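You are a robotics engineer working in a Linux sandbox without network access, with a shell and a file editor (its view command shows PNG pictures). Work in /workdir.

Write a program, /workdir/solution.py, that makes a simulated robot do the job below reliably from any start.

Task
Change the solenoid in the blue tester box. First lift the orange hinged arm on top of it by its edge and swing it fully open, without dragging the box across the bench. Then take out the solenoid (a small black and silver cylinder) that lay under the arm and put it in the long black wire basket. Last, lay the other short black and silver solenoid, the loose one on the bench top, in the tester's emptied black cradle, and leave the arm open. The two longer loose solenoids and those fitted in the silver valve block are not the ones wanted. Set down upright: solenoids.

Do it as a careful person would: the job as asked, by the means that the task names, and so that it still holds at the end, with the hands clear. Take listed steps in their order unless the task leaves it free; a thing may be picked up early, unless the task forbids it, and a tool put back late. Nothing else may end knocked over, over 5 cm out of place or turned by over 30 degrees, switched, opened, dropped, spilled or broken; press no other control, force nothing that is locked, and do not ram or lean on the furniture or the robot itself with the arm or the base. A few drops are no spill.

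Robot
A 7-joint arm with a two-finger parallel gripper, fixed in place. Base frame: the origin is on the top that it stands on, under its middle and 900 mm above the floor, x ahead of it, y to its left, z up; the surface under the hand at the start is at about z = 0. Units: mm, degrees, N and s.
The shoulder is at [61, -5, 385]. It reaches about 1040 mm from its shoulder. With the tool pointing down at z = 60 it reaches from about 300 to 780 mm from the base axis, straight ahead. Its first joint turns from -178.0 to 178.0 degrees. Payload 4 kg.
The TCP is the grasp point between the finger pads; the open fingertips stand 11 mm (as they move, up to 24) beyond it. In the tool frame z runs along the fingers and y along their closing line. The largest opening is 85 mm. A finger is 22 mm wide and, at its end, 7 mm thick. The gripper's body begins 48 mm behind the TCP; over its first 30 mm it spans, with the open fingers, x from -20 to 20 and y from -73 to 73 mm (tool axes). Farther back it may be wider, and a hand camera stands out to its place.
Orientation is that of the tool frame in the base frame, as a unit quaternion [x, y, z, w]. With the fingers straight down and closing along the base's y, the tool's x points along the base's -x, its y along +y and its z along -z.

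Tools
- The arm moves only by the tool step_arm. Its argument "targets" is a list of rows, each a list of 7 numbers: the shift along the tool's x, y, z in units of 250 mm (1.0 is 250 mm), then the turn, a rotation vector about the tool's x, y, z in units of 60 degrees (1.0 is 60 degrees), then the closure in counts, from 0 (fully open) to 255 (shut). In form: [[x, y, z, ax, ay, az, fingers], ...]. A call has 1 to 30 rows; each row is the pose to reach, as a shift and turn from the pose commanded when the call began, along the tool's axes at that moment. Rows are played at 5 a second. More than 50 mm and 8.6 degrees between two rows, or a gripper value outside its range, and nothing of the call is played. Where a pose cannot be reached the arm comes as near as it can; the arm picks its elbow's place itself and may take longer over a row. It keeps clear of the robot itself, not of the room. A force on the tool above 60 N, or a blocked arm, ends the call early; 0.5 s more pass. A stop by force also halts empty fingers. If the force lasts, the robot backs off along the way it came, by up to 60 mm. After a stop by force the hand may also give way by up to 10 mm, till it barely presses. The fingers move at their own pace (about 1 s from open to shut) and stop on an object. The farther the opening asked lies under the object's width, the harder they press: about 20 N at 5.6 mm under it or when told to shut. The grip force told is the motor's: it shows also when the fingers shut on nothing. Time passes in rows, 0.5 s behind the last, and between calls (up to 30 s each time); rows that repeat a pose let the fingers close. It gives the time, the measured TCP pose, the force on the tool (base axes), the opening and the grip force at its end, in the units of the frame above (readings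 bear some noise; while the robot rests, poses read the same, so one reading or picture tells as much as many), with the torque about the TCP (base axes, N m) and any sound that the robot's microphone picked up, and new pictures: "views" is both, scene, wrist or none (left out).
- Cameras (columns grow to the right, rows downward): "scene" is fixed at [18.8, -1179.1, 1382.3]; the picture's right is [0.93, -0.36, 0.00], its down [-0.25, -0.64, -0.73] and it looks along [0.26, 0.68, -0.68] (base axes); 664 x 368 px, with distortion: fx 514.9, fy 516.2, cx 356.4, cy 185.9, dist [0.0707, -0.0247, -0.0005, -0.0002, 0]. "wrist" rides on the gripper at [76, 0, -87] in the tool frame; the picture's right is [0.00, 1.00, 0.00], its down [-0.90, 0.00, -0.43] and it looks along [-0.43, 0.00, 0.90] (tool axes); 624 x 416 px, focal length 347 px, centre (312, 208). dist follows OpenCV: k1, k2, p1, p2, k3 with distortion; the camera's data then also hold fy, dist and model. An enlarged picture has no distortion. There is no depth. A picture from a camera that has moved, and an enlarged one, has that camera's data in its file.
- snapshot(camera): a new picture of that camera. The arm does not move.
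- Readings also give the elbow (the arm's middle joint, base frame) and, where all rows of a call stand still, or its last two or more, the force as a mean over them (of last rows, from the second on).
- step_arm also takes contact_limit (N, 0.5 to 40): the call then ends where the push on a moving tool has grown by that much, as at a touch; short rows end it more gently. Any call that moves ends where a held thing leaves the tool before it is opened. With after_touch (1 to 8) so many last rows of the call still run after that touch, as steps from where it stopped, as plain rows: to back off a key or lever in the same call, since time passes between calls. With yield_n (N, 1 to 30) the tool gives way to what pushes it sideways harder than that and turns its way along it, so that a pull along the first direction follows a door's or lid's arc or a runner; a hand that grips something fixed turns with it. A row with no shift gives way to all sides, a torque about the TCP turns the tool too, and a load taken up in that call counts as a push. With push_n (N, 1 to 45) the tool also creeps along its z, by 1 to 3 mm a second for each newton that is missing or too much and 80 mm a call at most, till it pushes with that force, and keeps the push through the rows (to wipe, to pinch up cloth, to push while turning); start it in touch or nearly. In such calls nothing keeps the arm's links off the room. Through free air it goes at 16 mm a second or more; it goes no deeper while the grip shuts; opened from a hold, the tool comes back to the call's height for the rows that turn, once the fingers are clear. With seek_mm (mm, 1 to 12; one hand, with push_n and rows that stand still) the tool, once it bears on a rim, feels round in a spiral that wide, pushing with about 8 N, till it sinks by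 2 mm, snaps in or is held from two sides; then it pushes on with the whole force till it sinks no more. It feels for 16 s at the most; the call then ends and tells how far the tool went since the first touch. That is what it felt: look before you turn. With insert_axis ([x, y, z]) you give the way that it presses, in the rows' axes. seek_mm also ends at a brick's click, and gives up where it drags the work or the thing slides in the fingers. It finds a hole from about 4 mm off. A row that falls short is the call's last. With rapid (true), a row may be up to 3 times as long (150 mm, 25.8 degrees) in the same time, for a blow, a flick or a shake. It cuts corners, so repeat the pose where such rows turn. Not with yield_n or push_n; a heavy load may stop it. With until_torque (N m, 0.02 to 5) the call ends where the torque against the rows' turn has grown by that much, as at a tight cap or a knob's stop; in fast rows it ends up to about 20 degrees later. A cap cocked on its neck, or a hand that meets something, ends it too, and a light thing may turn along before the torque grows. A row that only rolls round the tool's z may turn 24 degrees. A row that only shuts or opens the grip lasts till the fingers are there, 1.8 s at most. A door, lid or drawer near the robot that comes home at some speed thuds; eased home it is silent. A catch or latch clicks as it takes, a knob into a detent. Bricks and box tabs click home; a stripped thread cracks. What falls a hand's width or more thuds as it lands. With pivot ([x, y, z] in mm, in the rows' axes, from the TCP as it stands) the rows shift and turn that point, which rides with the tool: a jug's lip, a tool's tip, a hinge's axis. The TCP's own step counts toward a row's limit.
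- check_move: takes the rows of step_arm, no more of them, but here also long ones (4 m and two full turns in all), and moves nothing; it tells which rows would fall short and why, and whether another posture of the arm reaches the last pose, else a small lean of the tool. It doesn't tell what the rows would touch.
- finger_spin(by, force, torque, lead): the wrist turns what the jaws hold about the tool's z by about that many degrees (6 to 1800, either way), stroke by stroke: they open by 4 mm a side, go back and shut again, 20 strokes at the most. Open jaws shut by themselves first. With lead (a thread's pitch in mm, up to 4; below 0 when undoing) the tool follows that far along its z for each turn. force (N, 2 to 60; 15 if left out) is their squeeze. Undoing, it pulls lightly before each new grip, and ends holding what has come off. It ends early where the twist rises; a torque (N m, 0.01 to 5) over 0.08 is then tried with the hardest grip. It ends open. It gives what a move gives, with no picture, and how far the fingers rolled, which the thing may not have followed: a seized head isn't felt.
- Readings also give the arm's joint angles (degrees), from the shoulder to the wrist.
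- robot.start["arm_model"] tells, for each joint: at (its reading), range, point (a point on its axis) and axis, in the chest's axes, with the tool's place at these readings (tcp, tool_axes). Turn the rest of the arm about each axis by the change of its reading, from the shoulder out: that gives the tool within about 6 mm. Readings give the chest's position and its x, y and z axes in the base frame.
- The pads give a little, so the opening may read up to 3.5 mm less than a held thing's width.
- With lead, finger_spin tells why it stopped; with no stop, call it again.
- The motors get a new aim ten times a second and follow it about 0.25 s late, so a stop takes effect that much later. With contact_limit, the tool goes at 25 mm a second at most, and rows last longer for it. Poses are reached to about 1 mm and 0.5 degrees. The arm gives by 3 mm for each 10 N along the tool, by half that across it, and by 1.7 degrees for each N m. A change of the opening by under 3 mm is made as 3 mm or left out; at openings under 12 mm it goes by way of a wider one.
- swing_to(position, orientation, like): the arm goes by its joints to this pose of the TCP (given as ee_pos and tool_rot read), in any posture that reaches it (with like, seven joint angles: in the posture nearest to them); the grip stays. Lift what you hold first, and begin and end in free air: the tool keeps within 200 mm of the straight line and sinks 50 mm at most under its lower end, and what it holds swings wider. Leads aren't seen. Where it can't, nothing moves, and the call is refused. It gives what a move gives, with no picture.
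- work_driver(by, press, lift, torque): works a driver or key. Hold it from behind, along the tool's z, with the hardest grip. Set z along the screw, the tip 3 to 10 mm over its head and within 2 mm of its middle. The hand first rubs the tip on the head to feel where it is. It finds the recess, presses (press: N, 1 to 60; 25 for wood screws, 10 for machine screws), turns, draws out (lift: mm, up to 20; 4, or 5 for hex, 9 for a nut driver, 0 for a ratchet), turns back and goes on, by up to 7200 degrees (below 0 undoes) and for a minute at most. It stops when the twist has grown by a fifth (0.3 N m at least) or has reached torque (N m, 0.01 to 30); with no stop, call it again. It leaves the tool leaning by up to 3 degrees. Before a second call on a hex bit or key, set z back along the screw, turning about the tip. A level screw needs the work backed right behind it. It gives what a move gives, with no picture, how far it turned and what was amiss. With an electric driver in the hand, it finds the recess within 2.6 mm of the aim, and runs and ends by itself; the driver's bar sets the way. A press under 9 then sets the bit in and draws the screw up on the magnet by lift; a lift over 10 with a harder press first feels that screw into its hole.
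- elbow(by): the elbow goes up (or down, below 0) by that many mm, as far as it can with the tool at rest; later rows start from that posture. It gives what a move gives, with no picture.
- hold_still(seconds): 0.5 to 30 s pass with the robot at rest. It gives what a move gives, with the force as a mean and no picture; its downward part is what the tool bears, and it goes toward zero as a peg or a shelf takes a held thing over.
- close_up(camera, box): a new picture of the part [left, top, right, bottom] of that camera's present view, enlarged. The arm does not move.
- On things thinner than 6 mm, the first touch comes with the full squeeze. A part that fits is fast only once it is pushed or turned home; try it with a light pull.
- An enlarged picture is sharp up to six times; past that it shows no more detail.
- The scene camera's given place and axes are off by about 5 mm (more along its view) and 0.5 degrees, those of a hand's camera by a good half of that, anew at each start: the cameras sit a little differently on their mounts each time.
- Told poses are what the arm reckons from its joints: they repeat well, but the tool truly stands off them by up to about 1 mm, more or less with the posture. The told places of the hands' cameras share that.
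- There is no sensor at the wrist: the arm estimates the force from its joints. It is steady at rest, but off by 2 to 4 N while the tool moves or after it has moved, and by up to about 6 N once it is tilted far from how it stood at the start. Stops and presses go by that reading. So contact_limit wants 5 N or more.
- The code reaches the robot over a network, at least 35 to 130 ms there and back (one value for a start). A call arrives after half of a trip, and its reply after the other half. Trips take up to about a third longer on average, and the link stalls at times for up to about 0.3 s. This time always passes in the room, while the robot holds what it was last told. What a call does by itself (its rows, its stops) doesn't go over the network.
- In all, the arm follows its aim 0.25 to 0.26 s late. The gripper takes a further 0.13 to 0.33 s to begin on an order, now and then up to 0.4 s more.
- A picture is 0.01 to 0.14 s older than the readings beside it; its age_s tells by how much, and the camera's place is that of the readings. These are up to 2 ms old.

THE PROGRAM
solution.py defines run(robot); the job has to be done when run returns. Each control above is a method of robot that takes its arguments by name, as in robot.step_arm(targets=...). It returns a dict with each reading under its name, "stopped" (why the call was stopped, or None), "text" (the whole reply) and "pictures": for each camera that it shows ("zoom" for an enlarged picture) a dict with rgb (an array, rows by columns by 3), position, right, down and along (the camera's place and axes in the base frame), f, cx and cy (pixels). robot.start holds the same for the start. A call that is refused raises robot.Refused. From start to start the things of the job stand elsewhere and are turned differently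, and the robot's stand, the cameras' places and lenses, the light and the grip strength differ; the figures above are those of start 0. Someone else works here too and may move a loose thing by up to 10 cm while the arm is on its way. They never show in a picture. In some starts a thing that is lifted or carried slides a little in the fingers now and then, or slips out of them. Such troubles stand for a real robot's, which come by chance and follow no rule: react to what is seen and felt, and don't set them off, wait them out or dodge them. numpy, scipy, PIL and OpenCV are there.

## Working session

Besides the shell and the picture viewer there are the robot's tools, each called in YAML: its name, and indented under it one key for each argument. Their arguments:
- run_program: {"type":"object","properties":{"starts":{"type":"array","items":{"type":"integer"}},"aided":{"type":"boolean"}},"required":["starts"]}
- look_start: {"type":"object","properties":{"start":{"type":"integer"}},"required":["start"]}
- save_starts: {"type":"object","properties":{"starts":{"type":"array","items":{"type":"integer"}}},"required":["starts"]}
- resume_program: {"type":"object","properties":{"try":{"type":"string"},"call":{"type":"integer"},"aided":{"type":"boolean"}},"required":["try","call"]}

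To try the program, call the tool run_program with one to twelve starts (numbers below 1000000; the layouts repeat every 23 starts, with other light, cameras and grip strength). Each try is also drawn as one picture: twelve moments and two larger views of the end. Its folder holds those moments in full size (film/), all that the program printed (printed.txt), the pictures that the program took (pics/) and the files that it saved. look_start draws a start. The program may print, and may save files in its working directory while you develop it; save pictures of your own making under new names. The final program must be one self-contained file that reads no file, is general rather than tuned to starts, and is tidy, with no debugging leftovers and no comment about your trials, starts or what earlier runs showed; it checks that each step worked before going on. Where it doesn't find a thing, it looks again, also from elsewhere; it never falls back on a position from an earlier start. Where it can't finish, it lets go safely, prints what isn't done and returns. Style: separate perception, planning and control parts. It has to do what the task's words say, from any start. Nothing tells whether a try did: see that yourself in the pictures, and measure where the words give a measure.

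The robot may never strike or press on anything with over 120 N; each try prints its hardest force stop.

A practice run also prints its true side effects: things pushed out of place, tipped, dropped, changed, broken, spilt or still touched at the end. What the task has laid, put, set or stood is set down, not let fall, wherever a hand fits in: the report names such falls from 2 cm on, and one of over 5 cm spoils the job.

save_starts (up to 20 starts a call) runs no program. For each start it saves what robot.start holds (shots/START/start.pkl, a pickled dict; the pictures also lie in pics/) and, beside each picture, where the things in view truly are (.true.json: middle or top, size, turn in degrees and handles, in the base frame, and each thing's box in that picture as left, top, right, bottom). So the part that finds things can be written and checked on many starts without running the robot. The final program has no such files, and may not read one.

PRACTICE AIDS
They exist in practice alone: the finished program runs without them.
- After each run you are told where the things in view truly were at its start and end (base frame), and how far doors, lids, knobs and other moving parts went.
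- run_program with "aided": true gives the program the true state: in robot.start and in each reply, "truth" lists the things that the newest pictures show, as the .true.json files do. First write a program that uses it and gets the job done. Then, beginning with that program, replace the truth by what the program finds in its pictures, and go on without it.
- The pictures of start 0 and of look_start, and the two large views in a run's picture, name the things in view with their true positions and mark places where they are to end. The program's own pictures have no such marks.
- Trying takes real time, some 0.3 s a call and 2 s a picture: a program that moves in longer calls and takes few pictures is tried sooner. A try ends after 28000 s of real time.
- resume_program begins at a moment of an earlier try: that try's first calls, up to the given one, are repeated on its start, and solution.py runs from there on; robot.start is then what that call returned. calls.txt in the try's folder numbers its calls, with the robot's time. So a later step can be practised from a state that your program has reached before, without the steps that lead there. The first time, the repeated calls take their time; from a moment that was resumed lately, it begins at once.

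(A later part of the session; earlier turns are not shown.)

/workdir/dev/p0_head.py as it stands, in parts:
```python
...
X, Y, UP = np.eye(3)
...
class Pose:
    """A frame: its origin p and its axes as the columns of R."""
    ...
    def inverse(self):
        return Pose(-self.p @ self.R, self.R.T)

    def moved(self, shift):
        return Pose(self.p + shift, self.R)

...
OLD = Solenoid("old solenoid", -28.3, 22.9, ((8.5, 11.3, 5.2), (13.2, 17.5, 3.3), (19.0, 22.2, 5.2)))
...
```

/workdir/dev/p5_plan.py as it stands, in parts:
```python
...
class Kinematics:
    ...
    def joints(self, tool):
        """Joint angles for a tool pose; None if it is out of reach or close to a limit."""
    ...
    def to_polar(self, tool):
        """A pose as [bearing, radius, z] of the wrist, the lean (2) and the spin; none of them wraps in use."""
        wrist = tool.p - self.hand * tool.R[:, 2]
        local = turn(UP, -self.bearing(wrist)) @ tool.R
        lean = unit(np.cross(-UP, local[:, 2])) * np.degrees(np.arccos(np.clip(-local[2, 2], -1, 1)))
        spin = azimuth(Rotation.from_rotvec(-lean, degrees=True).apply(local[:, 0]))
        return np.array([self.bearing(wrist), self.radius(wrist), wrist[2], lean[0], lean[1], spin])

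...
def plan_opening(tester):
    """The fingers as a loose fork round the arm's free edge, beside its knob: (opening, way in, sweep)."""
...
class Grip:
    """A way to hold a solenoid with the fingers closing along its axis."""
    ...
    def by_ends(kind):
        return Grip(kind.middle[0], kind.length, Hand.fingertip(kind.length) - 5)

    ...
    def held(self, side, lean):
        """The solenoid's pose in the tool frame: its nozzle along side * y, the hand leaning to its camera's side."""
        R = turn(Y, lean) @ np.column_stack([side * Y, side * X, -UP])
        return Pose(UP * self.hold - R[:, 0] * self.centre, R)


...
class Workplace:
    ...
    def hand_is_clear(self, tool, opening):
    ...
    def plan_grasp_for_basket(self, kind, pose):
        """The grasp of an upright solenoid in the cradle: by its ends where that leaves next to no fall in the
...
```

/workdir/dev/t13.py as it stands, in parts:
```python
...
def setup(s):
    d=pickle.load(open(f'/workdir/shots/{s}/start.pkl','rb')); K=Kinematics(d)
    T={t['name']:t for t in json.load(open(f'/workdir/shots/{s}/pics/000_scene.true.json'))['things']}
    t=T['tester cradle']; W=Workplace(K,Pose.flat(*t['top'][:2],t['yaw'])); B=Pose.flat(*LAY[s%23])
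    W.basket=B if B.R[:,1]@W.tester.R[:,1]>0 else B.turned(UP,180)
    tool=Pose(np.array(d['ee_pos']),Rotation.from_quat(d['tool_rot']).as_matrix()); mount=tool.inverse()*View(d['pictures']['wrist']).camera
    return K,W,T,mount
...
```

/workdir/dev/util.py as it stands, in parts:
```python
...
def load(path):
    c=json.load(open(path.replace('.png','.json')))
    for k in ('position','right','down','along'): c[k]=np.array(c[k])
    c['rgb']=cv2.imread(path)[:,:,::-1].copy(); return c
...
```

```bash
cd /workdir; cat dev/p5_plan.py
```

```text
# ======================================================================================
# Planning
# ======================================================================================

TRAVEL_HEIGHT = 250.0


class Kinematics:
    """The arm in its elbow-up posture, with the upper arm untwisted."""
    LIMITS = np.array([172, 122, 170, 143, 170, 114, 171])
    STRETCH_MARGIN, LEAST_WRIST_BEND = 5.0, 15.0

    def __init__(self, start):
        model = start["arm_model"]
        chest = Pose(np.array(start["chest position"]), np.array(start["chest axes"]).T)
        joints = chest.to_world(model["point"] + [model["tcp"]])
        self.shoulder = np.append(joints[0, :2], joints[1, 2])
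        self.upper, self.fore, self.hand = (np.linalg.norm(joints[k + 2] - joints[k]) for k in (1, 3, 5))
        self.stretch = self.upper + self.fore - self.STRETCH_MARGIN

    def bearing(self, point):
        return azimuth(point - self.shoulder)

    def radius(self, point):
        return np.linalg.norm((point - self.shoulder)[:2])

    def polar(self, bearing, radius, z):
        return self.shoulder * [1, 1, 0] + heading(bearing) * radius + UP * z

    def joints(self, tool):
        """Joint angles for a tool pose; None if it is out of reach or close to a limit."""
        wrist = tool.p - self.hand * tool.R[:, 2] - self.shoulder
        distance = np.linalg.norm(wrist)
        if not abs(self.upper - self.fore) < distance <= self.stretch:
            return None
        elbow = np.arccos((distance ** 2 - self.upper ** 2 - self.fore ** 2) / (2 * self.upper * self.fore))
        lift = np.arccos(wrist[2] / distance) - np.arctan2(self.fore * np.sin(elbow), self.upper + self.fore * np.cos(elbow))
        rest = (turn(UP, azimuth(wrist)) @ turn(Y, np.degrees(lift + elbow))).T @ tool.R @ np.diag([-1, -1, 1])
        angles = np.array([azimuth(wrist), np.degrees(lift), 0, np.degrees(elbow), -azimuth(rest[:, 2]),
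                           np.degrees(np.arccos(np.clip(rest[2, 2], -1, 1))), -azimuth([-rest[2, 0], rest[2, 1]])])
        return angles if (np.abs(angles) <= self.LIMITS).all() and angles[5] >= self.LEAST_WRIST_BEND else None

    def reaches(self, *tools):
        return all(self.joints(tool) is not None for tool in tools)

    def spin(self, tool):
        """The tool's turn about its own z, from where its x points away from the shoulder."""
        return self.to_polar(tool)[5]

    def to_polar(self, tool):
        """A pose as [bearing, radius, z] of the wrist, the lean (2) and the spin; none of them wraps in use."""
        wrist = tool.p - self.hand * tool.R[:, 2]
        local = turn(UP, -self.bearing(wrist)) @ tool.R
        lean = unit(np.cross(-UP, local[:, 2])) * np.degrees(np.arccos(np.clip(-local[2, 2], -1, 1)))
        spin = azimuth(Rotation.from_rotvec(-lean, degrees=True).apply(local[:, 0]))
        return np.array([self.bearing(wrist), self.radius(wrist), wrist[2], lean[0], lean[1], spin])

    def from_polar(self, values):
        bearing, radius, z, lean_x, lean_y, spin = values
        R = turn(UP, bearing) @ Rotation.from_rotvec([lean_x, lean_y, 0], degrees=True).as_matrix() @ pointing_down(spin)
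        return Pose(self.polar(bearing, radius, z) + self.hand * R[:, 2], R)

    def raised(self, tool, z):
        """The tool brought up to this height, drawn towards the shoulder as far as the arm's reach asks."""
        tool = tool.at_height(max(z, tool.p[2]))
        wrist = tool.p - self.hand * tool.R[:, 2] - self.shoulder
        excess = np.linalg.norm(wrist[:2]) - np.sqrt(max((self.stretch - 1) ** 2 - wrist[2] ** 2, 0))
        return tool.moved(-max(excess, 0) * heading(azimuth(wrist)))

    def route(self, start, goal):
        """Poses from start to goal that go round the base at travel height and keep the wrist within its turn."""
        first, last = (self.to_polar(self.raised(tool, TRAVEL_HEIGHT)) for tool in (start, goal))
        return [self.from_polar(values) for values in np.linspace(first, last, 13)] + [goal]


def in_steps(start, waypoints, mm, degrees):
    """Evenly paced poses through the waypoints, at most `mm` and `degrees` apart, slower at both ends."""
    poses = [start, *waypoints]
    lengths = [max(np.linalg.norm(b.p - a.p) / mm, angle_between(a.R, b.R) / degrees, 1e-6) for a, b in zip(poses, poses[1:])]
    marks = np.concatenate([[0], np.cumsum(lengths)])
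    count = int(np.ceil(marks[-1]))
    pace = np.ones(count) if count < 4 else np.concatenate([[0.5], np.ones(count - 1), [0.5]])
    steps = []
    for mark in np.cumsum(pace) / pace.sum() * marks[-1]:
        k = min(np.searchsorted(marks, mark), len(lengths))
        a, b, share = poses[k - 1], poses[k], (mark - marks[k - 1]) / lengths[k - 1]
        swing = Rotation.from_rotvec(Rotation.from_matrix(a.R.T @ b.R).as_rotvec() * share).as_matrix()
        steps.append(Pose(a.p + (b.p - a.p) * share, a.R @ swing))
    return steps


def plan_opening(tester):
    """The fingers as a loose fork round the arm's free edge, beside its knob: (opening, way in, sweep)."""
    opening, beside_knob, bite, skew = 40.0, 30.0, 12.0, 22.0

    def fork(angle, depth=bite, gap=0.0):
        lean = turn(X, np.interp(angle, (40, Tester.ARM_OPEN), (30, -5))) @ pointing_down(0)
        edge = Tester.arm_points([beside_knob, Tester.ARM_LENGTH, -Tester.ARM_HALF_THICKNESS], angle)
        R = lean @ turn(Y, -skew)
        return tester * Pose(edge + lean[:, 2] * depth - R[:, 2] * Hand.fingertip(opening) - R[:, 1] * (opening / 2 - gap), R)

    return opening, [fork(0, -25, 3), fork(0, bite - 1, 3)], [fork(angle) for angle in np.linspace(0, Tester.ARM_OPEN - 3, 27)]


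@dataclass(frozen=True)
class Grip:
    """A way to hold a solenoid with the fingers closing along its axis."""
    centre: float   # along the solenoid, midway between the pads
    width: float
    hold: float     # from the TCP out to the solenoid's axis

    @staticmethod
    def by_ends(kind):
        return Grip(kind.middle[0], kind.length, Hand.fingertip(kind.length) - 5)

    @staticmethod
    def by_block(kind):
        """Less firm than by the ends, but the solenoid hangs out beyond the fingertips."""
        return Grip(0.0, kind.BLOCK_LENGTH, Hand.fingertip(kind.BLOCK_LENGTH) + kind.RADIUS + 1)

    @property
    def opening(self):
        return self.width + 14

    def held(self, side, lean):
        """The solenoid's pose in the tool frame: its nozzle along side * y, the hand leaning to its camera's side."""
        R = turn(Y, lean) @ np.column_stack([side * Y, side * X, -UP])
        return Pose(UP * self.hold - R[:, 0] * self.centre, R)


@dataclass(frozen=True)
class Grasp:
    grip: Grip
    tool: Pose
    held: Pose


def lift_over_rim(positions, orientations, boxes, margin):
    """How far each tool pose (in the basket's frame) has to rise for these boxes to pass down clear of the walls."""
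    rings = [rectangle_outline(Basket.HALF_LENGTH + out, Basket.HALF_WIDTH + out, Basket.RIM, 6)
             for out in (-1 - margin, Basket.WIRE + margin)]
    hooks = lattice((-162, 162), (-40, -33, 33, 40), [Basket.RIM])
    rim = np.vstack(rings + [hooks])
    rim = rim[np.abs(rim[:, 0] - positions[:, 0].mean()) < 140 + np.ptp(positions[:, 0]) / 2]
    starts = ((rim - positions[:, None]) @ orientations).astype(np.float32)
    upward = np.where(np.abs(orientations[:, None, 2]) < 1e-4, 1e-4, orientations[:, None, 2]).astype(np.float32)
    lift = np.full(len(positions), -np.inf)
    for low, high in np.asarray(boxes, np.float32):
        one, other = (low - starts) / upward, (high - starts) / upward
        near, far = np.minimum(one, other), np.maximum(one, other)
        enter = np.maximum(np.maximum(near[..., 0], near[..., 1]), near[..., 2])
        leave = np.minimum(np.minimum(far[..., 0], far[..., 1]), far[..., 2])
        lift = np.maximum(lift, np.where(enter < leave, -enter, -np.inf).max(1))
    return lift


@dataclass(frozen=True)
class SetDown:
    """A way into the basket: waypoints from above the rim down, and the gap left under the solenoid."""
    path: list
    gap: float
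    pitch: float
    lean: float


class Workplace:
    """What is known of the tester and the basket, and the poses planned from that."""
    ABOVE_GRASP = 50.0

    def __init__(self, arm, tester):
        self.arm, self.tester, self.basket = arm, tester, None

    # ---- where things lie ----

    def in_basket(self, point):
        return self.basket is not None and bool(
            (np.abs(self.basket.to_local(point)[:2]) < (Basket.HALF_LENGTH, Basket.HALF_WIDTH)).all())

    def over_tester(self, point, margin=0.0):
        return bool((np.abs(self.tester.to_local(point)[:2]) < np.add((Tester.HALF_LENGTH, Tester.HALF_DEPTH), margin)).all())

    def resting(self, point):
        """The point at the height of the axis of a solenoid that lies there."""
        on_base = (np.abs(self.tester.to_local(point)[:2]) < (Tester.BASE_HALF_LENGTH, Tester.BASE_HALF_DEPTH)).all()
        floor = (Tester.CRADLE_FLOOR if on_base else Tester.TOP if self.over_tester(point)
                 else Basket.FLOOR if self.in_basket(point) else 0.0)
        return np.append(point[:2], floor + Solenoid.RADIUS)

    def in_cradle(self, kind, pose):
        x, y, z = self.tester.to_local(pose.to_world(kind.middle))
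        return (abs(x) < Tester.RAIL_HALF_LENGTH - kind.length / 2 + 2 and abs(y) < 6
                and abs(z - Tester.CRADLE_FLOOR - kind.RADIUS) < 4 and abs(wrap(pose.yaw - self.tester.yaw, 180)) < 12)

    # ---- poses to look from ----

    def view_of_basket(self, basket, mount):
        """A reachable pose with the camera as nearly over the basket's middle as may be, and all of it in view."""
        for along, across, z in sorted(lattice(range(0, -301, -20), range(0, -121, -20), (410, 440)),
                                       key=lambda place: np.hypot(place[0], 3 * place[1]) + place[2]):
            for swivel in (0, 25, 50):
                eye = basket.to_world([along, across, z])
                ahead = unit(basket.to_world([0, 0, Basket.RIM]) - eye)
                right = turn(UP, -swivel) @ basket.R[:, 0]
                right = unit(right - ahead * (right @ ahead))
                camera = Pose(eye, np.column_stack([right, np.cross(ahead, right), ahead])).turned(X, -9)
                if self.arm.reaches(camera * mount.inverse()):
                    return camera * mount.inverse()
        return None

    def view_of(self, point, mount):
        """A pose at travel height or above that has this place in good view."""
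        if self.in_basket(point):
            return self.view_of_basket(self.basket, mount)
        bearing, radius = self.arm.bearing(point), self.arm.radius(point)
        tool = Pose(self.arm.polar(bearing, max(radius - 30, 275), TRAVEL_HEIGHT), pointing_down(bearing))
        return self.arm.raised(tool.turned(Y, np.clip((radius - 650) / 8, 0, 30)), TRAVEL_HEIGHT)

    # ---- room for the hand ----

    def hand_is_clear(self, tool, opening):
        points = tool.to_world(hand_points(round(opening)))
        if points[:, 2].min() < (Basket.FLOOR if self.in_basket(tool.p) else 0) + 1:
            return False
        x, y, z = self.tester.to_local(points).T
        x = np.abs(x)
        behind_arm = (y - Tester.HINGE[1]) - (z - Tester.HINGE[2]) * np.tan(np.radians(Tester.ARM_OPEN - 90))
        hits = ((x < Tester.HALF_LENGTH + 3) & (np.abs(y) < Tester.HALF_DEPTH + 6) & (z < Tester.TOP + 1)
                | (x < Tester.BASE_HALF_LENGTH + 1) & (np.abs(y) < Tester.BASE_HALF_DEPTH + 1) & (z < Tester.CRADLE_FLOOR + 1)
                | (x < Tester.RAIL_HALF_LENGTH + 1) & (z < Tester.RAIL_TOP + 0.5)
                & (np.abs(np.abs(y) - Tester.RAIL_HALF_GAP - Tester.RAIL_WIDTH / 2) < Tester.RAIL_WIDTH / 2)
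                | (x < 57) & (behind_arm > -12) & (behind_arm < 30) & (z < Tester.HINGE[2] + Tester.ARM_LENGTH + 4))
        if hits.any():
            return False
        if self.basket is None or np.linalg.norm((tool.p - self.basket.p)[:2]) > 330:
            return True
        local = self.basket.inverse() * tool
        return lift_over_rim(local.p[None], local.R[None], Hand.boxes(opening), 1.0)[0] <= 0

    def admits(self, tool, grip):
        return (self.arm.reaches(tool, tool.moved(UP * self.ABOVE_GRASP))
                and all(self.hand_is_clear(tool, opening) for opening in (grip.opening, grip.width)))

    # ---- into the cradle ----

    def cradle_poses(self, grip, held):
        """Tool poses that lay a solenoid held like this in the cradle: (cost, tool), cheapest first."""
        options = []
        middle = self.tester.to_world(UP * (Tester.CRADLE_FLOOR + Solenoid.RADIUS + 0.5))
        for end, roll in itertools.product((0, 180), range(-130, 131, 5)):
            R = turn(UP, self.tester.yaw + end) @ turn(X, roll)
            tool = Pose(middle - R[:, 0] * grip.centre, R) * held.inverse()
            lean = np.degrees(np.arccos(np.clip(-tool.R[2, 2], -1, 1)))
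            if lean <= 36:
                options.append((4 * abs(roll) + 0.3 * lean + 12 * (end != 0), tool))
        return sorted(options, key=lambda option: option[0])

    def plan_laying(self, grip, held):
        return next((option for option in self.cradle_poses(grip, held) if self.admits(option[1], grip)), (np.inf, None))

    def plan_grasp_for_cradle(self, kind, pose):
        """The grasp by the ends from which the solenoid can be laid in the cradle most nearly upright."""
        grip, roll = Grip.by_ends(kind), roll_of(pose)
        middle, options = pose.to_world(kind.middle), []
        for side, lean, pitch in itertools.product((1, -1), range(-35, 36, 5), (0, -5, 5, -10, 10)):
            held = grip.held(side, lean + side * roll)
            tool = pose * held.inverse()
            swing = turn(tool.R[:, 0], pitch)
            tool = Pose(middle + swing @ (tool.p - middle), swing @ tool.R)
            cost = 0.3 * abs(lean) + 3 * abs(pitch) + 0.2 * max(abs(self.arm.spin(tool)) - 120, 0)
            options.append((cost, self.cradle_poses(grip, held)[0][0], Grasp(grip, tool, held)))
        best, best_cost = None, np.inf
        for cost, least_laying_cost, grasp in sorted(options, key=lambda option: option[0] + option[1]):
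            if cost + least_laying_cost >= best_cost:
                break
            if self.admits(grasp.tool, grip):
                cost += self.plan_laying(grip, grasp.held)[0]
                if cost < best_cost:
                    best, best_cost = grasp, cost
        return best

    # ---- into the basket ----

    def plan_set_down(self, kind, grip, held, any_roll=False):
        """The hand is about as wide as the basket and the arm near full stretch: search place, turn and lean
        for the least fall. With any_roll the grasp is still to be chosen, and will make up for the lean."""
        entry_shift, entry_height, half_way = -20 * X, Basket.RIM + 35, 80.0
        axis = held.to_world([[kind.back, 0, 0], [kind.FRONT, 0, 0]])
        body = np.array([axis.min(0) - [13, 0, 12], axis.max(0) + [13, 0, 12]])
        boxes = np.vstack([Hand.boxes(grip.opening), [body]])
        pads = np.vstack([corners(box) for width in (grip.width, grip.opening) for box in Hand.fingers(width)[[0, 1, 4, 5]]])
        shoulder = self.basket.to_local(self.arm.shoulder)

        def judge(rows):
            R = Rotation.from_euler("ZYX", rows[:, 2:], degrees=True).as_matrix() @ pointing_down(-90)
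            p = np.column_stack([rows[:, :2], np.zeros(len(rows))]) - R[:, :, 2] * grip.hold
            rise, solenoid_up = R[:, 2], R[:, 2] @ held.R
            resting = Basket.FLOOR - (rise @ axis.T).min(1) + kind.RADIUS * np.sqrt(1 - solenoid_up[:, 0] ** 2)
            p[:, 2] = np.maximum.reduce([resting, Basket.FLOOR + 1 - (rise @ pads.T).min(1),
                                         p[:, 2] + lift_over_rim(p, R, boxes, 3.0)])
            gap, pitch = p[:, 2] - resting, np.abs(rows[:, 3])
            roll = 0 if any_roll else np.abs(np.degrees(np.arctan2(solenoid_up[:, 1], solenoid_up[:, 2])))
            entry = p + entry_shift + UP * (entry_height - resting - gap + grip.hold)[:, None]
            stretch = np.max([np.linalg.norm(place - self.arm.hand * R[:, :, 2] - shoulder, axis=1)
                              for place in (p, p + UP * half_way, entry)], 0)
            spin = np.abs(wrap(self.basket.yaw - 90 + rows[:, 2] - self.arm.bearing(self.basket.to_world([-90, 0, 0]))))
            cost = (gap * (1 + pitch / 15) + 0.35 * pitch + 0.08 * np.abs(rows[:, 4]) + 0.05 * np.abs(rows[:, 2])
                    + 0.3 * roll + 2 * np.maximum(roll - 3, 0) + 5 * np.maximum(stretch - self.arm.stretch + 1, 0)
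                    + np.maximum(spin - 164, 0) + 10 * np.maximum(np.abs(rows[:, 1]) - 28, 0))
            return cost, gap, p, R, entry

        random, best_row, best_cost = np.random.default_rng(0), None, np.inf
        for middle in ([-80, -10, 0, -3, 2], [-75, 10, 0, -12, 14]):
            spread = np.array([20, 10, 6, 8, 8])
            for _ in range(12):
                rows = middle + spread * random.standard_normal((160, 5))
                costs = judge(rows)[0]
                elite = rows[np.argsort(costs)[:16]]
                middle, spread = elite.mean(0), 0.4 * spread + 0.75 * elite.std(0)
                if costs.min() < best_cost:
                    best_row, best_cost = elite[0], costs.min()
        _, gap, p, R, entry = (values[0] for values in judge(best_row[None]))
        path = [self.basket * Pose(place, R) for place in (entry, p + UP * half_way, p)]
        DEBUG('set-down', grip.width, best_row, gap, best_cost)
        return SetDown(path, gap, abs(best_row[3]), best_row[4]) if self.arm.reaches(*path) else None

    def plan_grasp_for_basket(self, kind, pose):
        """The grasp of an upright solenoid in the cradle: by its ends where that leaves next to no fall in the
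        basket, else by its block. The camera faces away from the open arm."""
        side = 1 if (pose.R[:, 0] @ self.tester.R[:, 0]) < 0 else -1
        for grip, widest_gap in ((Grip.by_ends(kind), 10.0), (Grip.by_block(kind), 25.0)):
            plan = self.plan_set_down(kind, grip, grip.held(side, 0), any_roll=True)
            if plan is not None and plan.gap * (1 + plan.pitch / 25) <= widest_gap:
                held = grip.held(side, plan.lean)
                return Grasp(grip, pose * held.inverse(), held)
        return None


@functools.lru_cache(maxsize=None)
def hand_points(opening):
    """Points that fill the hand, closely on the fingers."""
    boxes = Hand.boxes(opening)
    steps = np.where(boxes[:, 1, 2] > 0, 4.0, 14.0)
    return np.vstack([lattice(*[np.linspace(low, high, int((high - low) / step) + 2) for low, high in box.T])
                      for box, step in zip(boxes, steps)])
```

```bash
cd /workdir; cat dev/t13.py dev/t14.py dev/dump.py dev/mont.py; sed -n 1,60p dev/t8.py; cat dev/lib0.py | head -120
```

```text
import pickle,time,warnings,sys
DEBUG=lambda *a: None
exec(''.join(open('/workdir/dev/'+f).read() for f in ('p0_head.py','p1_view.py','p2_tester.py','p3_basket.py','p4_sol.py','p5_plan.py')))
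import json
np.set_printoptions(suppress=True,linewidth=200,precision=1)
LAY={0:(802,-19,173),1:(868,-75,-57),2:(920,-75,-38),3:(952,-55,149),4:(916,-106,-30),5:(875,51,-42),6:(916,-198,-75),7:(890,-99,-25),8:(969,-99,-46),17:(969,-99,-46),9:(914,-107,147),10:(851,-83,130),11:(880,-60,-61),12:(833,-171,-59),13:(914,-174,-30),14:(875,-109,104),15:(875,-100,120),16:(898,-28,-46),18:(956,-143,-35),19:(871,-94,-83),20:(819,-160,122),21:(870,-45,137),22:(779,474,-171)}
def setup(s):
    d=pickle.load(open(f'/workdir/shots/{s}/start.pkl','rb')); K=Kinematics(d)
    T={t['name']:t for t in json.load(open(f'/workdir/shots/{s}/pics/000_scene.true.json'))['things']}
    t=T['tester cradle']; W=Workplace(K,Pose.flat(*t['top'][:2],t['yaw'])); B=Pose.flat(*LAY[s%23])
    W.basket=B if B.R[:,1]@W.tester.R[:,1]>0 else B.turned(UP,180)
    tool=Pose(np.array(d['ee_pos']),Rotation.from_quat(d['tool_rot']).as_matrix()); mount=tool.inverse()*View(d['pictures']['wrist']).camera
    return K,W,T,mount
if __name__=='__main__':
    K,W,T,mount=setup(4)
    o,way,sweep=plan_opening(W.tester)
    ns={}; exec(open('lib0.py').read()+open('kin0.py').read(),ns)
    u,v=W.tester.R[:,0],W.tester.R[:,1]; hinge=W.tester.to_world([30,65,113]); Z=UP
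    def pose(al,th,d=11,gap=0,g=40):
        al,th=np.radians([al,th]); z=np.sin(th)*v-np.cos(th)*Z; n=np.cos(th)*v+np.sin(th)*Z
        E=hinge-78*(np.cos(al)*v-np.sin(al)*Z)-3*(np.sin(al)*v+np.cos(al)*Z)
        R=ns['rot'](n,22*np.sign(np.cross(z,-u)@n))@ns['frame'](z,u)
        return E+z*d-R[:,2]*ns['ext'](g)+n*(g/2-gap),R
    for k,al in ((0,0),(26,103)):
        p,R=pose(al,np.interp(al,[0,40,106],[30,30,-5])); print(p-sweep[k].p,angle_between(R,sweep[k].R),K.joints(sweep[k]))
    print(Hand.fingertip(51),ns['ext'](51))
    for lean in (0,20):
        for side in (1,-1):
            S=W.tester*Pose(np.array([11,0,91.]),np.eye(3)); t=S*Grip.by_ends(OLD).held(side,lean).inverse(); print(side,lean,np.linalg.det(t.R).round(),W.tester.R.T@t.R[:,0],W.tester.R.T@t.R[:,2],W.tester.to_local(t.p),W.admits(t,Grip.by_ends(OLD)))
from t13 import *
import t13
msgs=[]; t13.DEBUG=lambda *a: msgs.append(a)
for s in range(23):
    K,W,T,mount=setup(s); msgs.clear(); t0=time.time()
    S=W.tester*Pose(np.array([11,0,91.]),np.eye(3)); g=W.plan_grasp_for_basket(OLD,S); t1=time.time()
    v=W.view_of_basket(W.basket,mount)
    L=T['lock-up solenoid']; N=Pose.flat(*L['centre'][:2],L['yaw'],12); h=W.plan_grasp_for_cradle(NEW,N); c,lay=W.plan_laying(h.grip,h.held)
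    print(s,[(int(m[1]),m[2].round().astype(int).tolist(),round(float(m[3]),1)) for m in msgs],g and W.admits(g.tool,g.grip),round(t1-t0,1),'view',W.basket.to_local((v*mount).p),'new',K.to_polar(h.tool)[3:].round(),round(c),K.to_polar(lay)[3:].round(),round(time.time()-t1,1),K.reaches(*sum(plan_opening(W.tester)[1:],[])))
import pickle,sys,cv2,glob,numpy as np
# usage: dump.py GLOB COLS SCALE tag:cam ...
pat,cols,sc=sys.argv[1],int(sys.argv[2]),float(sys.argv[3])
ims=[]
for f in sorted(glob.glob('/workdir/runs/'+pat+'/log.pkl')):
    for l in pickle.load(open(f,'rb')):
        for tc in sys.argv[4:]:
            tag,cam=tc.split(':')
            if l['tag']==tag and cam in l['pics']: ims.append(cv2.resize(l['pics'][cam]['rgb'][:,:,::-1],None,fx=sc,fy=sc,interpolation=cv2.INTER_AREA))
h=max(i.shape[0] for i in ims); w=max(i.shape[1] for i in ims)
ims=[cv2.copyMakeBorder(i,0,h-i.shape[0],0,w-i.shape[1],0) for i in ims]
while len(ims)%cols: ims.append(ims[0]*0)
cv2.imwrite('/workdir/m.png',np.vstack([np.hstack(ims[i:i+cols]) for i in range(0,len(ims),cols)]))
import sys,cv2,numpy as np,os
def mont(files,out,cols,sc):
    ims=[]
    for f in files:
        i=cv2.imread(f); i=cv2.resize(i,None,fx=sc,fy=sc,interpolation=cv2.INTER_AREA if sc<1 else cv2.INTER_CUBIC)
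        p=f.split('/'); cv2.putText(i,(p[-3].split('_')[-1]+' ' if len(p)>2 else '')+p[-1][:-4],(4,14),0,0.5,(0,255,255),1); ims.append(i)
    h=max(i.shape[0] for i in ims); w=max(i.shape[1] for i in ims)
    ims=[cv2.copyMakeBorder(i,0,h-i.shape[0],0,w-i.shape[1],0) for i in ims]
    while len(ims)%cols: ims.append(ims[0]*0)
    cv2.imwrite(out,np.vstack([np.hstack(ims[i:i+cols]) for i in range(0,len(ims),cols)]))
if __name__=='__main__': mont(sys.argv[3:],'/workdir/m.png',int(sys.argv[1]),float(sys.argv[2]))
import pickle,json,time,glob,warnings,sys
warnings.simplefilter('ignore')
exec(''.join(open('/workdir/dev/'+f).read() for f in ('p0_head.py','p1_view.py','p2_tester.py','p3_basket.py','p4_sol.py')))
def draw(v,pose,kind,txt=''):
    im=np.ascontiguousarray(v.rgb[:,:,::-1]); 
    if pose is not None:
      A=np.linspace(0,2*np.pi,25)
      for x,r in ((kind.back,12),(kind.FRONT,12),(kind.tip,5.2)):
        cv2.polylines(im,[(v.project(pose.to_world(np.c_[A*0+x,r*np.cos(A),r*np.sin(A)]))*16).astype(np.int32)],False,(0,255,0),1,16,4)
      for s in (-1,1): cv2.polylines(im,[(v.project(pose.to_world([[-5,s*4.1-1.6,19.2],[2.7,s*4.1-1.6,19.2],[2.7,s*4.1+1.6,19.2],[-5,s*4.1+1.6,19.2]]))*16).astype(np.int32)],True,(255,0,0),1,16,4)
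    cv2.putText(im,txt,(4,22),0,.7,(0,255,255),2); return im
def mont(ims,cols,sc):
    ims=[cv2.resize(i,None,fx=sc,fy=sc,interpolation=cv2.INTER_AREA) for i in ims]
    h=max(i.shape[0] for i in ims); w=max(i.shape[1] for i in ims)
    ims=[cv2.copyMakeBorder(i,0,h-i.shape[0],0,w-i.shape[1],0) for i in ims]
    while len(ims)%cols: ims.append(ims[0]*0)
    cv2.imwrite('/workdir/m.png',np.vstack([np.hstack(ims[i:i+cols]) for i in range(0,len(ims),cols)]))
if __name__=='__main__':
  ims=[]
  for f in sorted(glob.glob('/workdir/runs/009*/log.pkl'))+['/workdir/runs/010_start0/log.pkl']:
    L=pickle.load(open(f,'rb')); tt=L[0]['T']['solenoid tester']
    t,e,m=calibrate_on_tester([l['pics']['zoom'] for l in L if l['tag']=='cal'],Pose.flat(tt['centre'][0]+4,tt['centre'][1]-3,tt['yaw']+3))
    for l in L:
        if l['tag'] not in ('solz','spare'): continue
        kind,other,N,z=(NEW,OLD,'lock-up solenoid',12) if l['tag']=='solz' else (OLD,NEW,'spare solenoid',91)
        T=l['T'][N]; c=np.array([*T['centre'][:2],z]); v=View(l['pics']['zoom'],e); t0=time.time()
        p,s=search_solenoid(v,kind,c,35); dt=time.time()-t0; p2,s2=search_solenoid(v,other,c,35)
        print(f[-14:-8],(p.to_world(kind.middle)-c).round(1),round(wrap(p.yaw-T['yaw'],180),1),round(roll_of(p),1),round(s,2),round(s2,2),round(dt,1)); ims.append(draw(v,p,kind))
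  mont(ims,4,.6)
import numpy as np, json, pickle
from scipy.spatial.transform import Rotation as Rot, Slerp
import cv2
CAM=np.array([76.,0,-87.])
def unit(v): v=np.asarray(v,float); return v/np.linalg.norm(v)
def frame(z,x):
    z=unit(z); x=np.asarray(x,float); x=unit(x-z*(x@z)); return np.column_stack([x,np.cross(z,x),z])
def hd(a): a=np.radians(a); return np.array([np.cos(a),np.sin(a),0.])
class Arm:
    def __init__(s,robot):
        s.r=robot; s.last=robot.start; s.grip=0; s.sync(); s.T={}; s.note(robot.start); s.n=0
    def note(s,o):
        for t in o.get('truth',[]) or []: s.T[t['name']]=t
    def sync(s):
        s.p=np.array(s.last['ee_pos'],float); s.R=Rot.from_quat(s.last['tool_rot']).as_matrix()
    def rows(s,poses,grip):
        out=[]
        for p,R in poses:
            out.append([*map(float,s.R.T@(p-s.p)/250),*map(float,Rot.from_matrix(s.R.T@R).as_rotvec(degrees=True)/60),int(grip)])
        return out
    def play(s,poses,grip=None,views='none',**kw):
        if grip is not None: s.grip=grip
        for i in range(0,len(poses),30):
            ch=poses[i:i+30]
            o=s.r.step_arm(targets=s.rows(ch,s.grip),views=views if i+30>=len(poses) else 'none',**kw)
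            s.last=o; s.note(o)
            if o['stopped']:
                print('STOP',o['stopped'][:70]); s.sync()
                if 'left the tool' not in o['stopped'] and 'contact_limit' not in kw: raise SystemExit
                return o
            s.p,s.R=ch[-1]
            e=np.linalg.norm(np.array(o['ee_pos'])-s.p)
            if e>4: print('short',e,o['force'],o['joint angles']); raise SystemExit
        return o
    def line(s,p,R,mm=45,deg=8,p0=None,R0=None):
        p=np.asarray(p,float); p0=s.p if p0 is None else p0; R0=s.R if R0 is None else R0
        rv=Rot.from_matrix(R0.T@R).as_rotvec()
        n=max(1,int(np.ceil(max(np.linalg.norm(p-p0)/mm,np.degrees(np.linalg.norm(rv))/deg))))
        return [(p0+(p-p0)*k/n,R0@Rot.from_rotvec(rv*k/n).as_matrix()) for k in range(1,n+1)]
    def go(s,p,R=None,mm=45,deg=8,hold=0,**kw):
        R=s.R if R is None else R
        L=s.line(p,R,mm,deg); return s.play(L+[L[-1]]*hold,**kw)
    def look(s,target,along,dist,up,**kw):
        along=unit(along); right=unit(np.cross(along,up)); down=np.cross(along,right)
        C=np.column_stack([right,down,along]); Ct=np.column_stack([[0,1,0],[-.9025,0,-.4308],[-.4308,0,.9025]])
        R=Rot.from_matrix(C@Ct.T).as_matrix()
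        return s.go(np.asarray(target)-along*dist-R@CAM,R,hold=1,views='wrist',**kw)
def proj(c,P):
    d=np.atleast_2d(P)-c['position']; z=d@c['along']
    return np.stack([c['cx']+c['f']*(d@c['right'])/z,c['cy']+c['f']*(d@c['down'])/z],-1)
def zoom(robot,c,P,w):
    u,v=proj(c,P)[0]
    return robot.close_up(camera='wrist',box=[int(max(0,u-w)),int(max(0,v-w*2/3)),int(min(624,u+w)),int(min(416,v+w*2/3))])
```

View /workdir/start0/pics/000_scene.png

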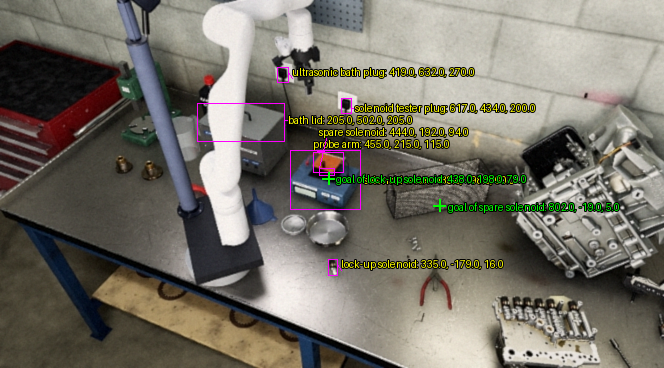

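```bash
cd /workdir; cat dev/e9.py; cat dev/kin0.py | head -80; ls runs | tail -20; grep -rh "left the tool" runs/*/printed.txt runs/*/calls.txt | head -5
```

```text
def run(robot):
    a=Arm(robot); T=a.T; K=Kin(robot.start)
    c,u,v=open_arm(a,K); yaw=T['tester cradle']['yaw']
    N='spare solenoid'
    a.go(c+Z*170-v*30,frame(-Z,hd(yaw-45))); a.go(c+Z*170-v*30,frame(-Z,-v),views='wrist')
    for phi in (15,0,20,10):
        if T[N]['tilt']>10 or abs(T[N]['foot_top_z'][0]-79)>1: print('lost',T[N]); break
        s=np.array(T[N]['centre']); s[2]=91; ax=hd(T[N]['yaw'])
        R=rot(ax,phi)@frame(-Z,np.cross(ax,Z))
        p=s-R[:,2]*(ext(51)-5)
        a.go(p+Z*50,R,grip=cnt(66)); a.go(p+Z*10); a.go(p,mm=5,hold=1)
        o=a.play([(a.p,a.R)]*6,grip=cnt(40)); g=(o['grip_width'],o['grasp_force'])
        rel=lambda: ((R.T@(np.array(T[N]['centre'])-a.p)).round().tolist(),T[N]['tilt'],a.last['grip_width'])
        o=a.go(p+Z*40,mm=15,views='wrist'); r1=rel()
        if not o['stopped']: o=a.go(p+Z*150,mm=30)
        if not o['stopped']: o=a.go(p+Z*150-v*50+u*200,mm=30)
        if not o['stopped']: o=a.go(p+Z*150,mm=30)
        if not o['stopped']: o=a.go(p+Z*15,mm=30,views='wrist')
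        if o['stopped']:
            print('SLIP at',a.p-p); a.go(c+Z*170-v*30,frame(-Z,-v),grip=0,views='both'); print(T[N]); continue
        print(phi,g,r1,rel())
        a.go(p+Z*1,mm=5); a.play([(a.p,a.R)]*5,grip=cnt(63)); a.go(p+Z*80,views='wrist')
class Kin:
    def __init__(s,start):
        m=start['arm_model']; s.q0=np.array(m['at']); s.lim=np.array(m['range'])
        o=np.array(start['chest position']); A=np.array(start['chest axes']).T
        s.pt=np.array(m['point'])@A.T+o; s.ax=np.array(m['axis'])@A.T; s.ax/=np.linalg.norm(s.ax,axis=1)[:,None]
        s.tcp=A@np.array(m['tcp'])+o; s.R0=Rot.from_matrix(A@np.array(m['tool_axes']).T).as_matrix()
    def fk(s,q):
        Rs=Rot.from_rotvec(s.ax*np.radians(np.asarray(q)-s.q0)[:,None]).as_matrix()
        R=np.eye(3); t=np.zeros(3); P=np.empty((7,3)); W=np.empty((7,3))
        for i in range(7):
            P[i]=R@s.pt[i]+t; W[i]=R@s.ax[i]
            t=t+R@(s.pt[i]-Rs[i]@s.pt[i]); R=R@Rs[i]
        return R@s.tcp+t,R@s.R0,P,W
    def ik(s,p,R,q,it=60,margin=3,null=0.15):
        q=np.array(q,float); lo=s.lim[:,0]+margin; hi=s.lim[:,1]-margin
        for k in range(it):
            pp,RR,P,W=s.fk(q)
            e=np.r_[(p-pp)/300,Rot.from_matrix(R@RR.T).as_rotvec()]
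            if np.linalg.norm(e)<3e-4 and k>8: break
            J=np.vstack([np.cross(W,pp-P).T/300,W.T])
            Ji=J.T@np.linalg.inv(J@J.T+1e-3*np.eye(6))
            d=Ji@e
            if k<it//2:
                g=np.zeros(7); g[2]=-np.radians(q[2])*null; d+=g-Ji@(J@g)
            d*=min(1,0.4/max(np.abs(d).max(),1e-9))
            q=np.clip(q+np.degrees(d),lo,hi)
        return q,np.linalg.norm(e)*300
    def solve(s,p,R):
        w=p-R[:,2]*309.5; az=np.degrees(np.arctan2(w[1],w[0]-60)); best=None
        for q7 in (0,110,-110):
            q,e=s.ik(p,R,[az,25,0,85,0,70,q7])
            if best is None or e<best[1]-0.5: best=(q,e)
        return best
def swing(a,K,p,R,views='none'):
    q,e=K.solve(np.asarray(p,float),R); pass
    o=a.r.swing_to(position=list(map(float,p)),orientation=list(map(float,Rot.from_matrix(R).as_quat())),like=list(map(float,q)))
    a.last=o; a.sync(); print(o['joint angles'],o['ee_pos'],o['time_s']); return o
CT=np.column_stack([[0,1,0],[-.9025,0,-.4308],[-.4308,0,.9025]])
def campose(target,along,dist,up):
    along=unit(along); right=unit(np.cross(along,up)); down=np.cross(along,right)
    R=Rot.from_matrix(np.column_stack([right,down,along])@CT.T).as_matrix()
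    return np.asarray(target)-along*dist-R@CAM,R
def szoom(robot,cs,P,w):
    p=proj(cs,P)[0]; h=w*368/664
    x=np.clip(p[0],w,664-w); y=np.clip(p[1],h,368-h)
    return robot.close_up(camera='scene',box=[int(x-w),int(y-h),int(x+w),int(y+h)])
Z=np.array([0,0,1.])
def ext(g): return 11+np.sqrt(57.15**2-(37-(85-g)/2)**2)-43.6
def cnt(g): return int(np.clip(round((85.3-g)/0.335),0,255))
def open_arm(a,K):
    T=a.T; c=np.array(T['tester cradle']['top']); yaw=T['tester cradle']['yaw']; u=hd(yaw); v=hd(yaw+90); g=40
    hinge=c*[1,1,0]+v*65+Z*113+u*30
    def pose(al,th,d=11,gap=0):
        al,th=np.radians([al,th])
        z=np.sin(th)*v-np.cos(th)*Z; n=np.cos(th)*v+np.sin(th)*Z
        E=hinge-78*(np.cos(al)*v-np.sin(al)*Z)-3*(np.sin(al)*v+np.cos(al)*Z)
        R=rot(n,22*np.sign(np.cross(z,-u)@n))@frame(z,u)
        return E+z*d-R[:,2]*ext(g)+n*(g/2-gap),R
    p,R=pose(0,30,-40,3); swing(a,K,p+Z*60,R)
    a.go(*pose(0,30,-20,3),grip=cnt(g),hold=4); a.go(*pose(0,30,11,3),mm=8,hold=1)
    th=lambda al: np.interp(al,[0,40,106],[30,30,-5])
    L=[pose(al,th(al)) for al in np.linspace(0,103,27)]
    print(a.last['joint angles']); a.play(L+L[-1:]*2); print(a.last['joint angles']); a.go(a.p+Z*70); a.go(c+Z*180-v*20,frame(-Z,u))
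    return c,u,v
def rot(ax,d): return Rot.from_rotvec(unit(ax)*d,degrees=True).as_matrix()
007_start3
007_start4
008_start1
008_start2
008_start3
008_start4
009_start21
009_start22
009_start6
009_start8
010_start0
011_start10
011_start11
011_start12
011_start5
011_start7
011_start9
012_start10
012_start12
012_start7
stopped in row 4: the held thing left the tool; the commanded pose is now the measured one
stopped in row 3: the held thing left the tool; the commanded pose is now the measured one
stopped in row 2: the held thing left the tool; the commanded pose is now the measured one
stopped in row 2: the held thing left the tool; the commanded pose is now the measured one
stopped in row 1: the held thing left the tool; the commanded pose is now the measured one
```

```bash
cd /workdir/dev; cat > t15.py <<'EOF'
from t13 import *
K,W,T,mount=setup(22)
K.LIMITS=K.LIMITS*0+360
o,way,sweep=plan_opening(W.tester)
for p in way+sweep[::4]: print(K.joints(p),p.p)
K,W,T,mount=setup(16)
S=W.tester*Pose(np.array([11,0,91.]),np.eye(3)); g=W.plan_grasp_for_basket(OLD,S)
K.LIMITS=K.LIMITS*0+360
print(K.joints(g.tool),K.joints(g.tool.moved(UP*50)),K.to_polar(g.tool),W.tester.p,W.hand_is_clear(g.tool,g.grip.opening))
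d=pickle.load(open('/workdir/shots/0/start.pkl','rb')); print(d['arm_model']['range'], d.keys())
for s in range(23):
    K,W,T,mount=setup(s); K.LIMITS=K.LIMITS*0+360; K.LEAST_WRIST_BEND=0
    o,way,sweep=plan_opening(W.tester); J=np.array([K.joints(p) for p in way+sweep])
    t=S=W.tester*Pose(np.array([11,0,91.]),np.eye(3))*Grip.by_ends(OLD).held(-1,0).inverse()
    print(s,W.tester.p[:2],J.min(0),J.max(0),K.joints(t)[6].round())
EOF
python t15.py
```

```text
[ 31.3  52.5   0.   85.7 -44.8  57.    4.9] [408.5 425.7 158.4]
[ 32.9  56.6   0.   83.5 -46.4  54.9   5.7] [408.5 443.7 127.2]
[ 33.1  56.6   0.   83.1 -46.4  55.    5.3] [408.5 446.8 127.8]
[ 33.3  54.5   0.   82.7 -45.2  56.7   3. ] [408.5 449.1 150.1]
[ 34.   52.9   0.   81.4 -44.2  58.4   0.1] [408.5 457.3 170.8]
[ 36.7  52.4   0.   76.1 -38.6  61.7  -9.6] [408.5 472.1 187.6]
[ 41.1  54.7   0.   64.9 -29.3  69.4 -25. ] [408.5 492.4 198.7]
[ 45.3  60.1   0.   49.8 -22.1  80.6 -37.8] [408.5 515.2 204.1]
[ 49.   70.3   0.   26.3 -17.1  97.3 -49. ] [408.5 539.1 203.3]
None [  11.5   27.4    0.   124.6  -20.5   19.1 -127.6] [  11.5  341.4  430.5    6.6  -10.  -146.5] [438. 127.   0.] True
[[-175.0, 175.0], [-126.0, 126.0], [-175.0, 175.0], [2.0, 145.0], [-175.0, 175.0], [-117.0, 117.0], [-175.0, 175.0]] dict_keys(['stopped', 'text', 'time_s', 'ee_pos', 'tool_rot', 'force', 'wrist_torque', 'grip_width', 'grasp_force', 'joint angles', 'elbow', 'chest position', 'chest axes', 'pictures', 'arm_model'])
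0 [438. 198.] [ -4.6  37.5   0.   70.2 -73.9  38.3 -54.8] [ 16.8  51.    0.  121.6 -18.5  73.4  32.5] -162.0
1 [509.  57.] [-21.3  44.6   0.   56.3 -48.8  50.5 -44.8] [  2.8  57.2   0.  101.6 -14.   84.2  19.2] -141.0
2 [509.  57.] [-21.3  44.6   0.   56.2 -48.7  50.6 -44.8] [  2.8  57.3   0.  101.6 -14.   84.2  19.2] -141.0
3 [544.  92.] [-16.   47.1   0.   42.1 -49.6  50.8 -49.3] [  5.6  63.6   0.   96.9 -14.7  91.1  13.7] -145.0
4 [580.  57.] [-18.5  51.4   0.   23.3 -44.7  56.3 -49. ] [  2.5  71.9   0.   86.9 -14.1 102.    9.1] -141.0
5 [438. 198.] [ -4.6  37.5   0.   70.2 -73.8  38.3 -54.8] [ 16.8  51.    0.  121.6 -18.5  73.4  32.4] -162.0
6 [544.  21.] [-23.6  48.8   0.   43.4 -43.8  56.1 -43.6] [ -0.4  63.    0.   91.6 -12.9  91.8  14.4] -137.0
7 [544.  92.] [-16.   47.2   0.   42.  -49.6  50.8 -49.4] [  5.6  63.6   0.   96.9 -14.7  91.2  13.7] -145.0
8 [509.  57.] [-21.2  44.6   0.   56.2 -48.8  50.5 -44.8] [  2.8  57.3   0.  101.6 -14.   84.2  19.2] -141.0
9 [544.  92.] [-16.   47.1   0.   42.1 -49.6  50.7 -49.3] [  5.6  63.6   0.   97.  -14.7  91.1  13.8] -145.0
10 [474.  92.] [-18.6  40.9   0.   66.2 -55.1  45.7 -46.5] [  6.2  52.8   0.  110.7 -15.3  78.1  24.9] -147.0
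11 [509.  57.] [-21.2  44.6   0.   56.3 -48.8  50.5 -44.9] [  2.8  57.3   0.  101.6 -14.   84.2  19.2] -141.0
12 [509.  57.] [-21.3  44.6   0.   56.3 -48.8  50.5 -44.8] [  2.8  57.3   0.  101.6 -14.   84.2  19.2] -141.0
13 [544.  21.] [-23.6  48.7   0.   43.5 -43.8  56.1 -43.6] [ -0.4  63.    0.   91.6 -12.9  91.8  14.4] -137.0
14 [509.  57.] [-21.2  44.6   0.   56.3 -48.8  50.5 -44.8] [  2.8  57.3   0.  101.6 -14.   84.2  19.2] -141.0
15 [509.  57.] [-21.2  44.6   0.   56.2 -48.8  50.5 -44.9] [  2.8  57.3   0.  101.5 -14.   84.2  19.2] -141.0
16 [438. 127.] [-15.3  37.5   0.   74.7 -63.5  41.4 -48.4] [ 10.1  49.    0.  119.3 -16.8  72.8  32. ] -153.0
17 [509.  57.] [-21.2  44.5   0.   56.3 -48.8  50.5 -44.8] [  2.8  57.2   0.  101.6 -14.   84.2  19.2] -141.0
18 [544.  21.] [-23.5  48.7   0.   43.3 -43.8  56.1 -43.6] [ -0.4  63.    0.   91.6 -12.9  91.8  14.4] -137.0
19 [544.  92.] [-16.   47.2   0.   42.  -49.6  50.8 -49.4] [  5.6  63.6   0.   96.9 -14.7  91.2  13.7] -145.0
20 [509.  57.] [-21.2  44.6   0.   56.3 -48.8  50.5 -44.8] [  2.8  57.3   0.  101.6 -14.   84.2  19.2] -141.0
21 [544.  21.] [-23.6  48.7   0.   43.5 -43.8  56.  -43.6] [ -0.4  63.    0.   91.6 -12.9  91.8  14.4] -137.0Traceback (most recent call last):
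  File "/workdir/dev/t15.py", line 13, in <module>
    o,way,sweep=plan_opening(W.tester); J=np.array([K.joints(p) for p in way+sweep])
                                          ~~~~~~~~^^^^^^^^^^^^^^^^^^^^^^^^^^^^^^^^^^
ValueError: setting an array element with a sequence. The requested array has an inhomogeneous shape after 1 dimensions. The detected shape was (29,) + inhomogeneous part.
```

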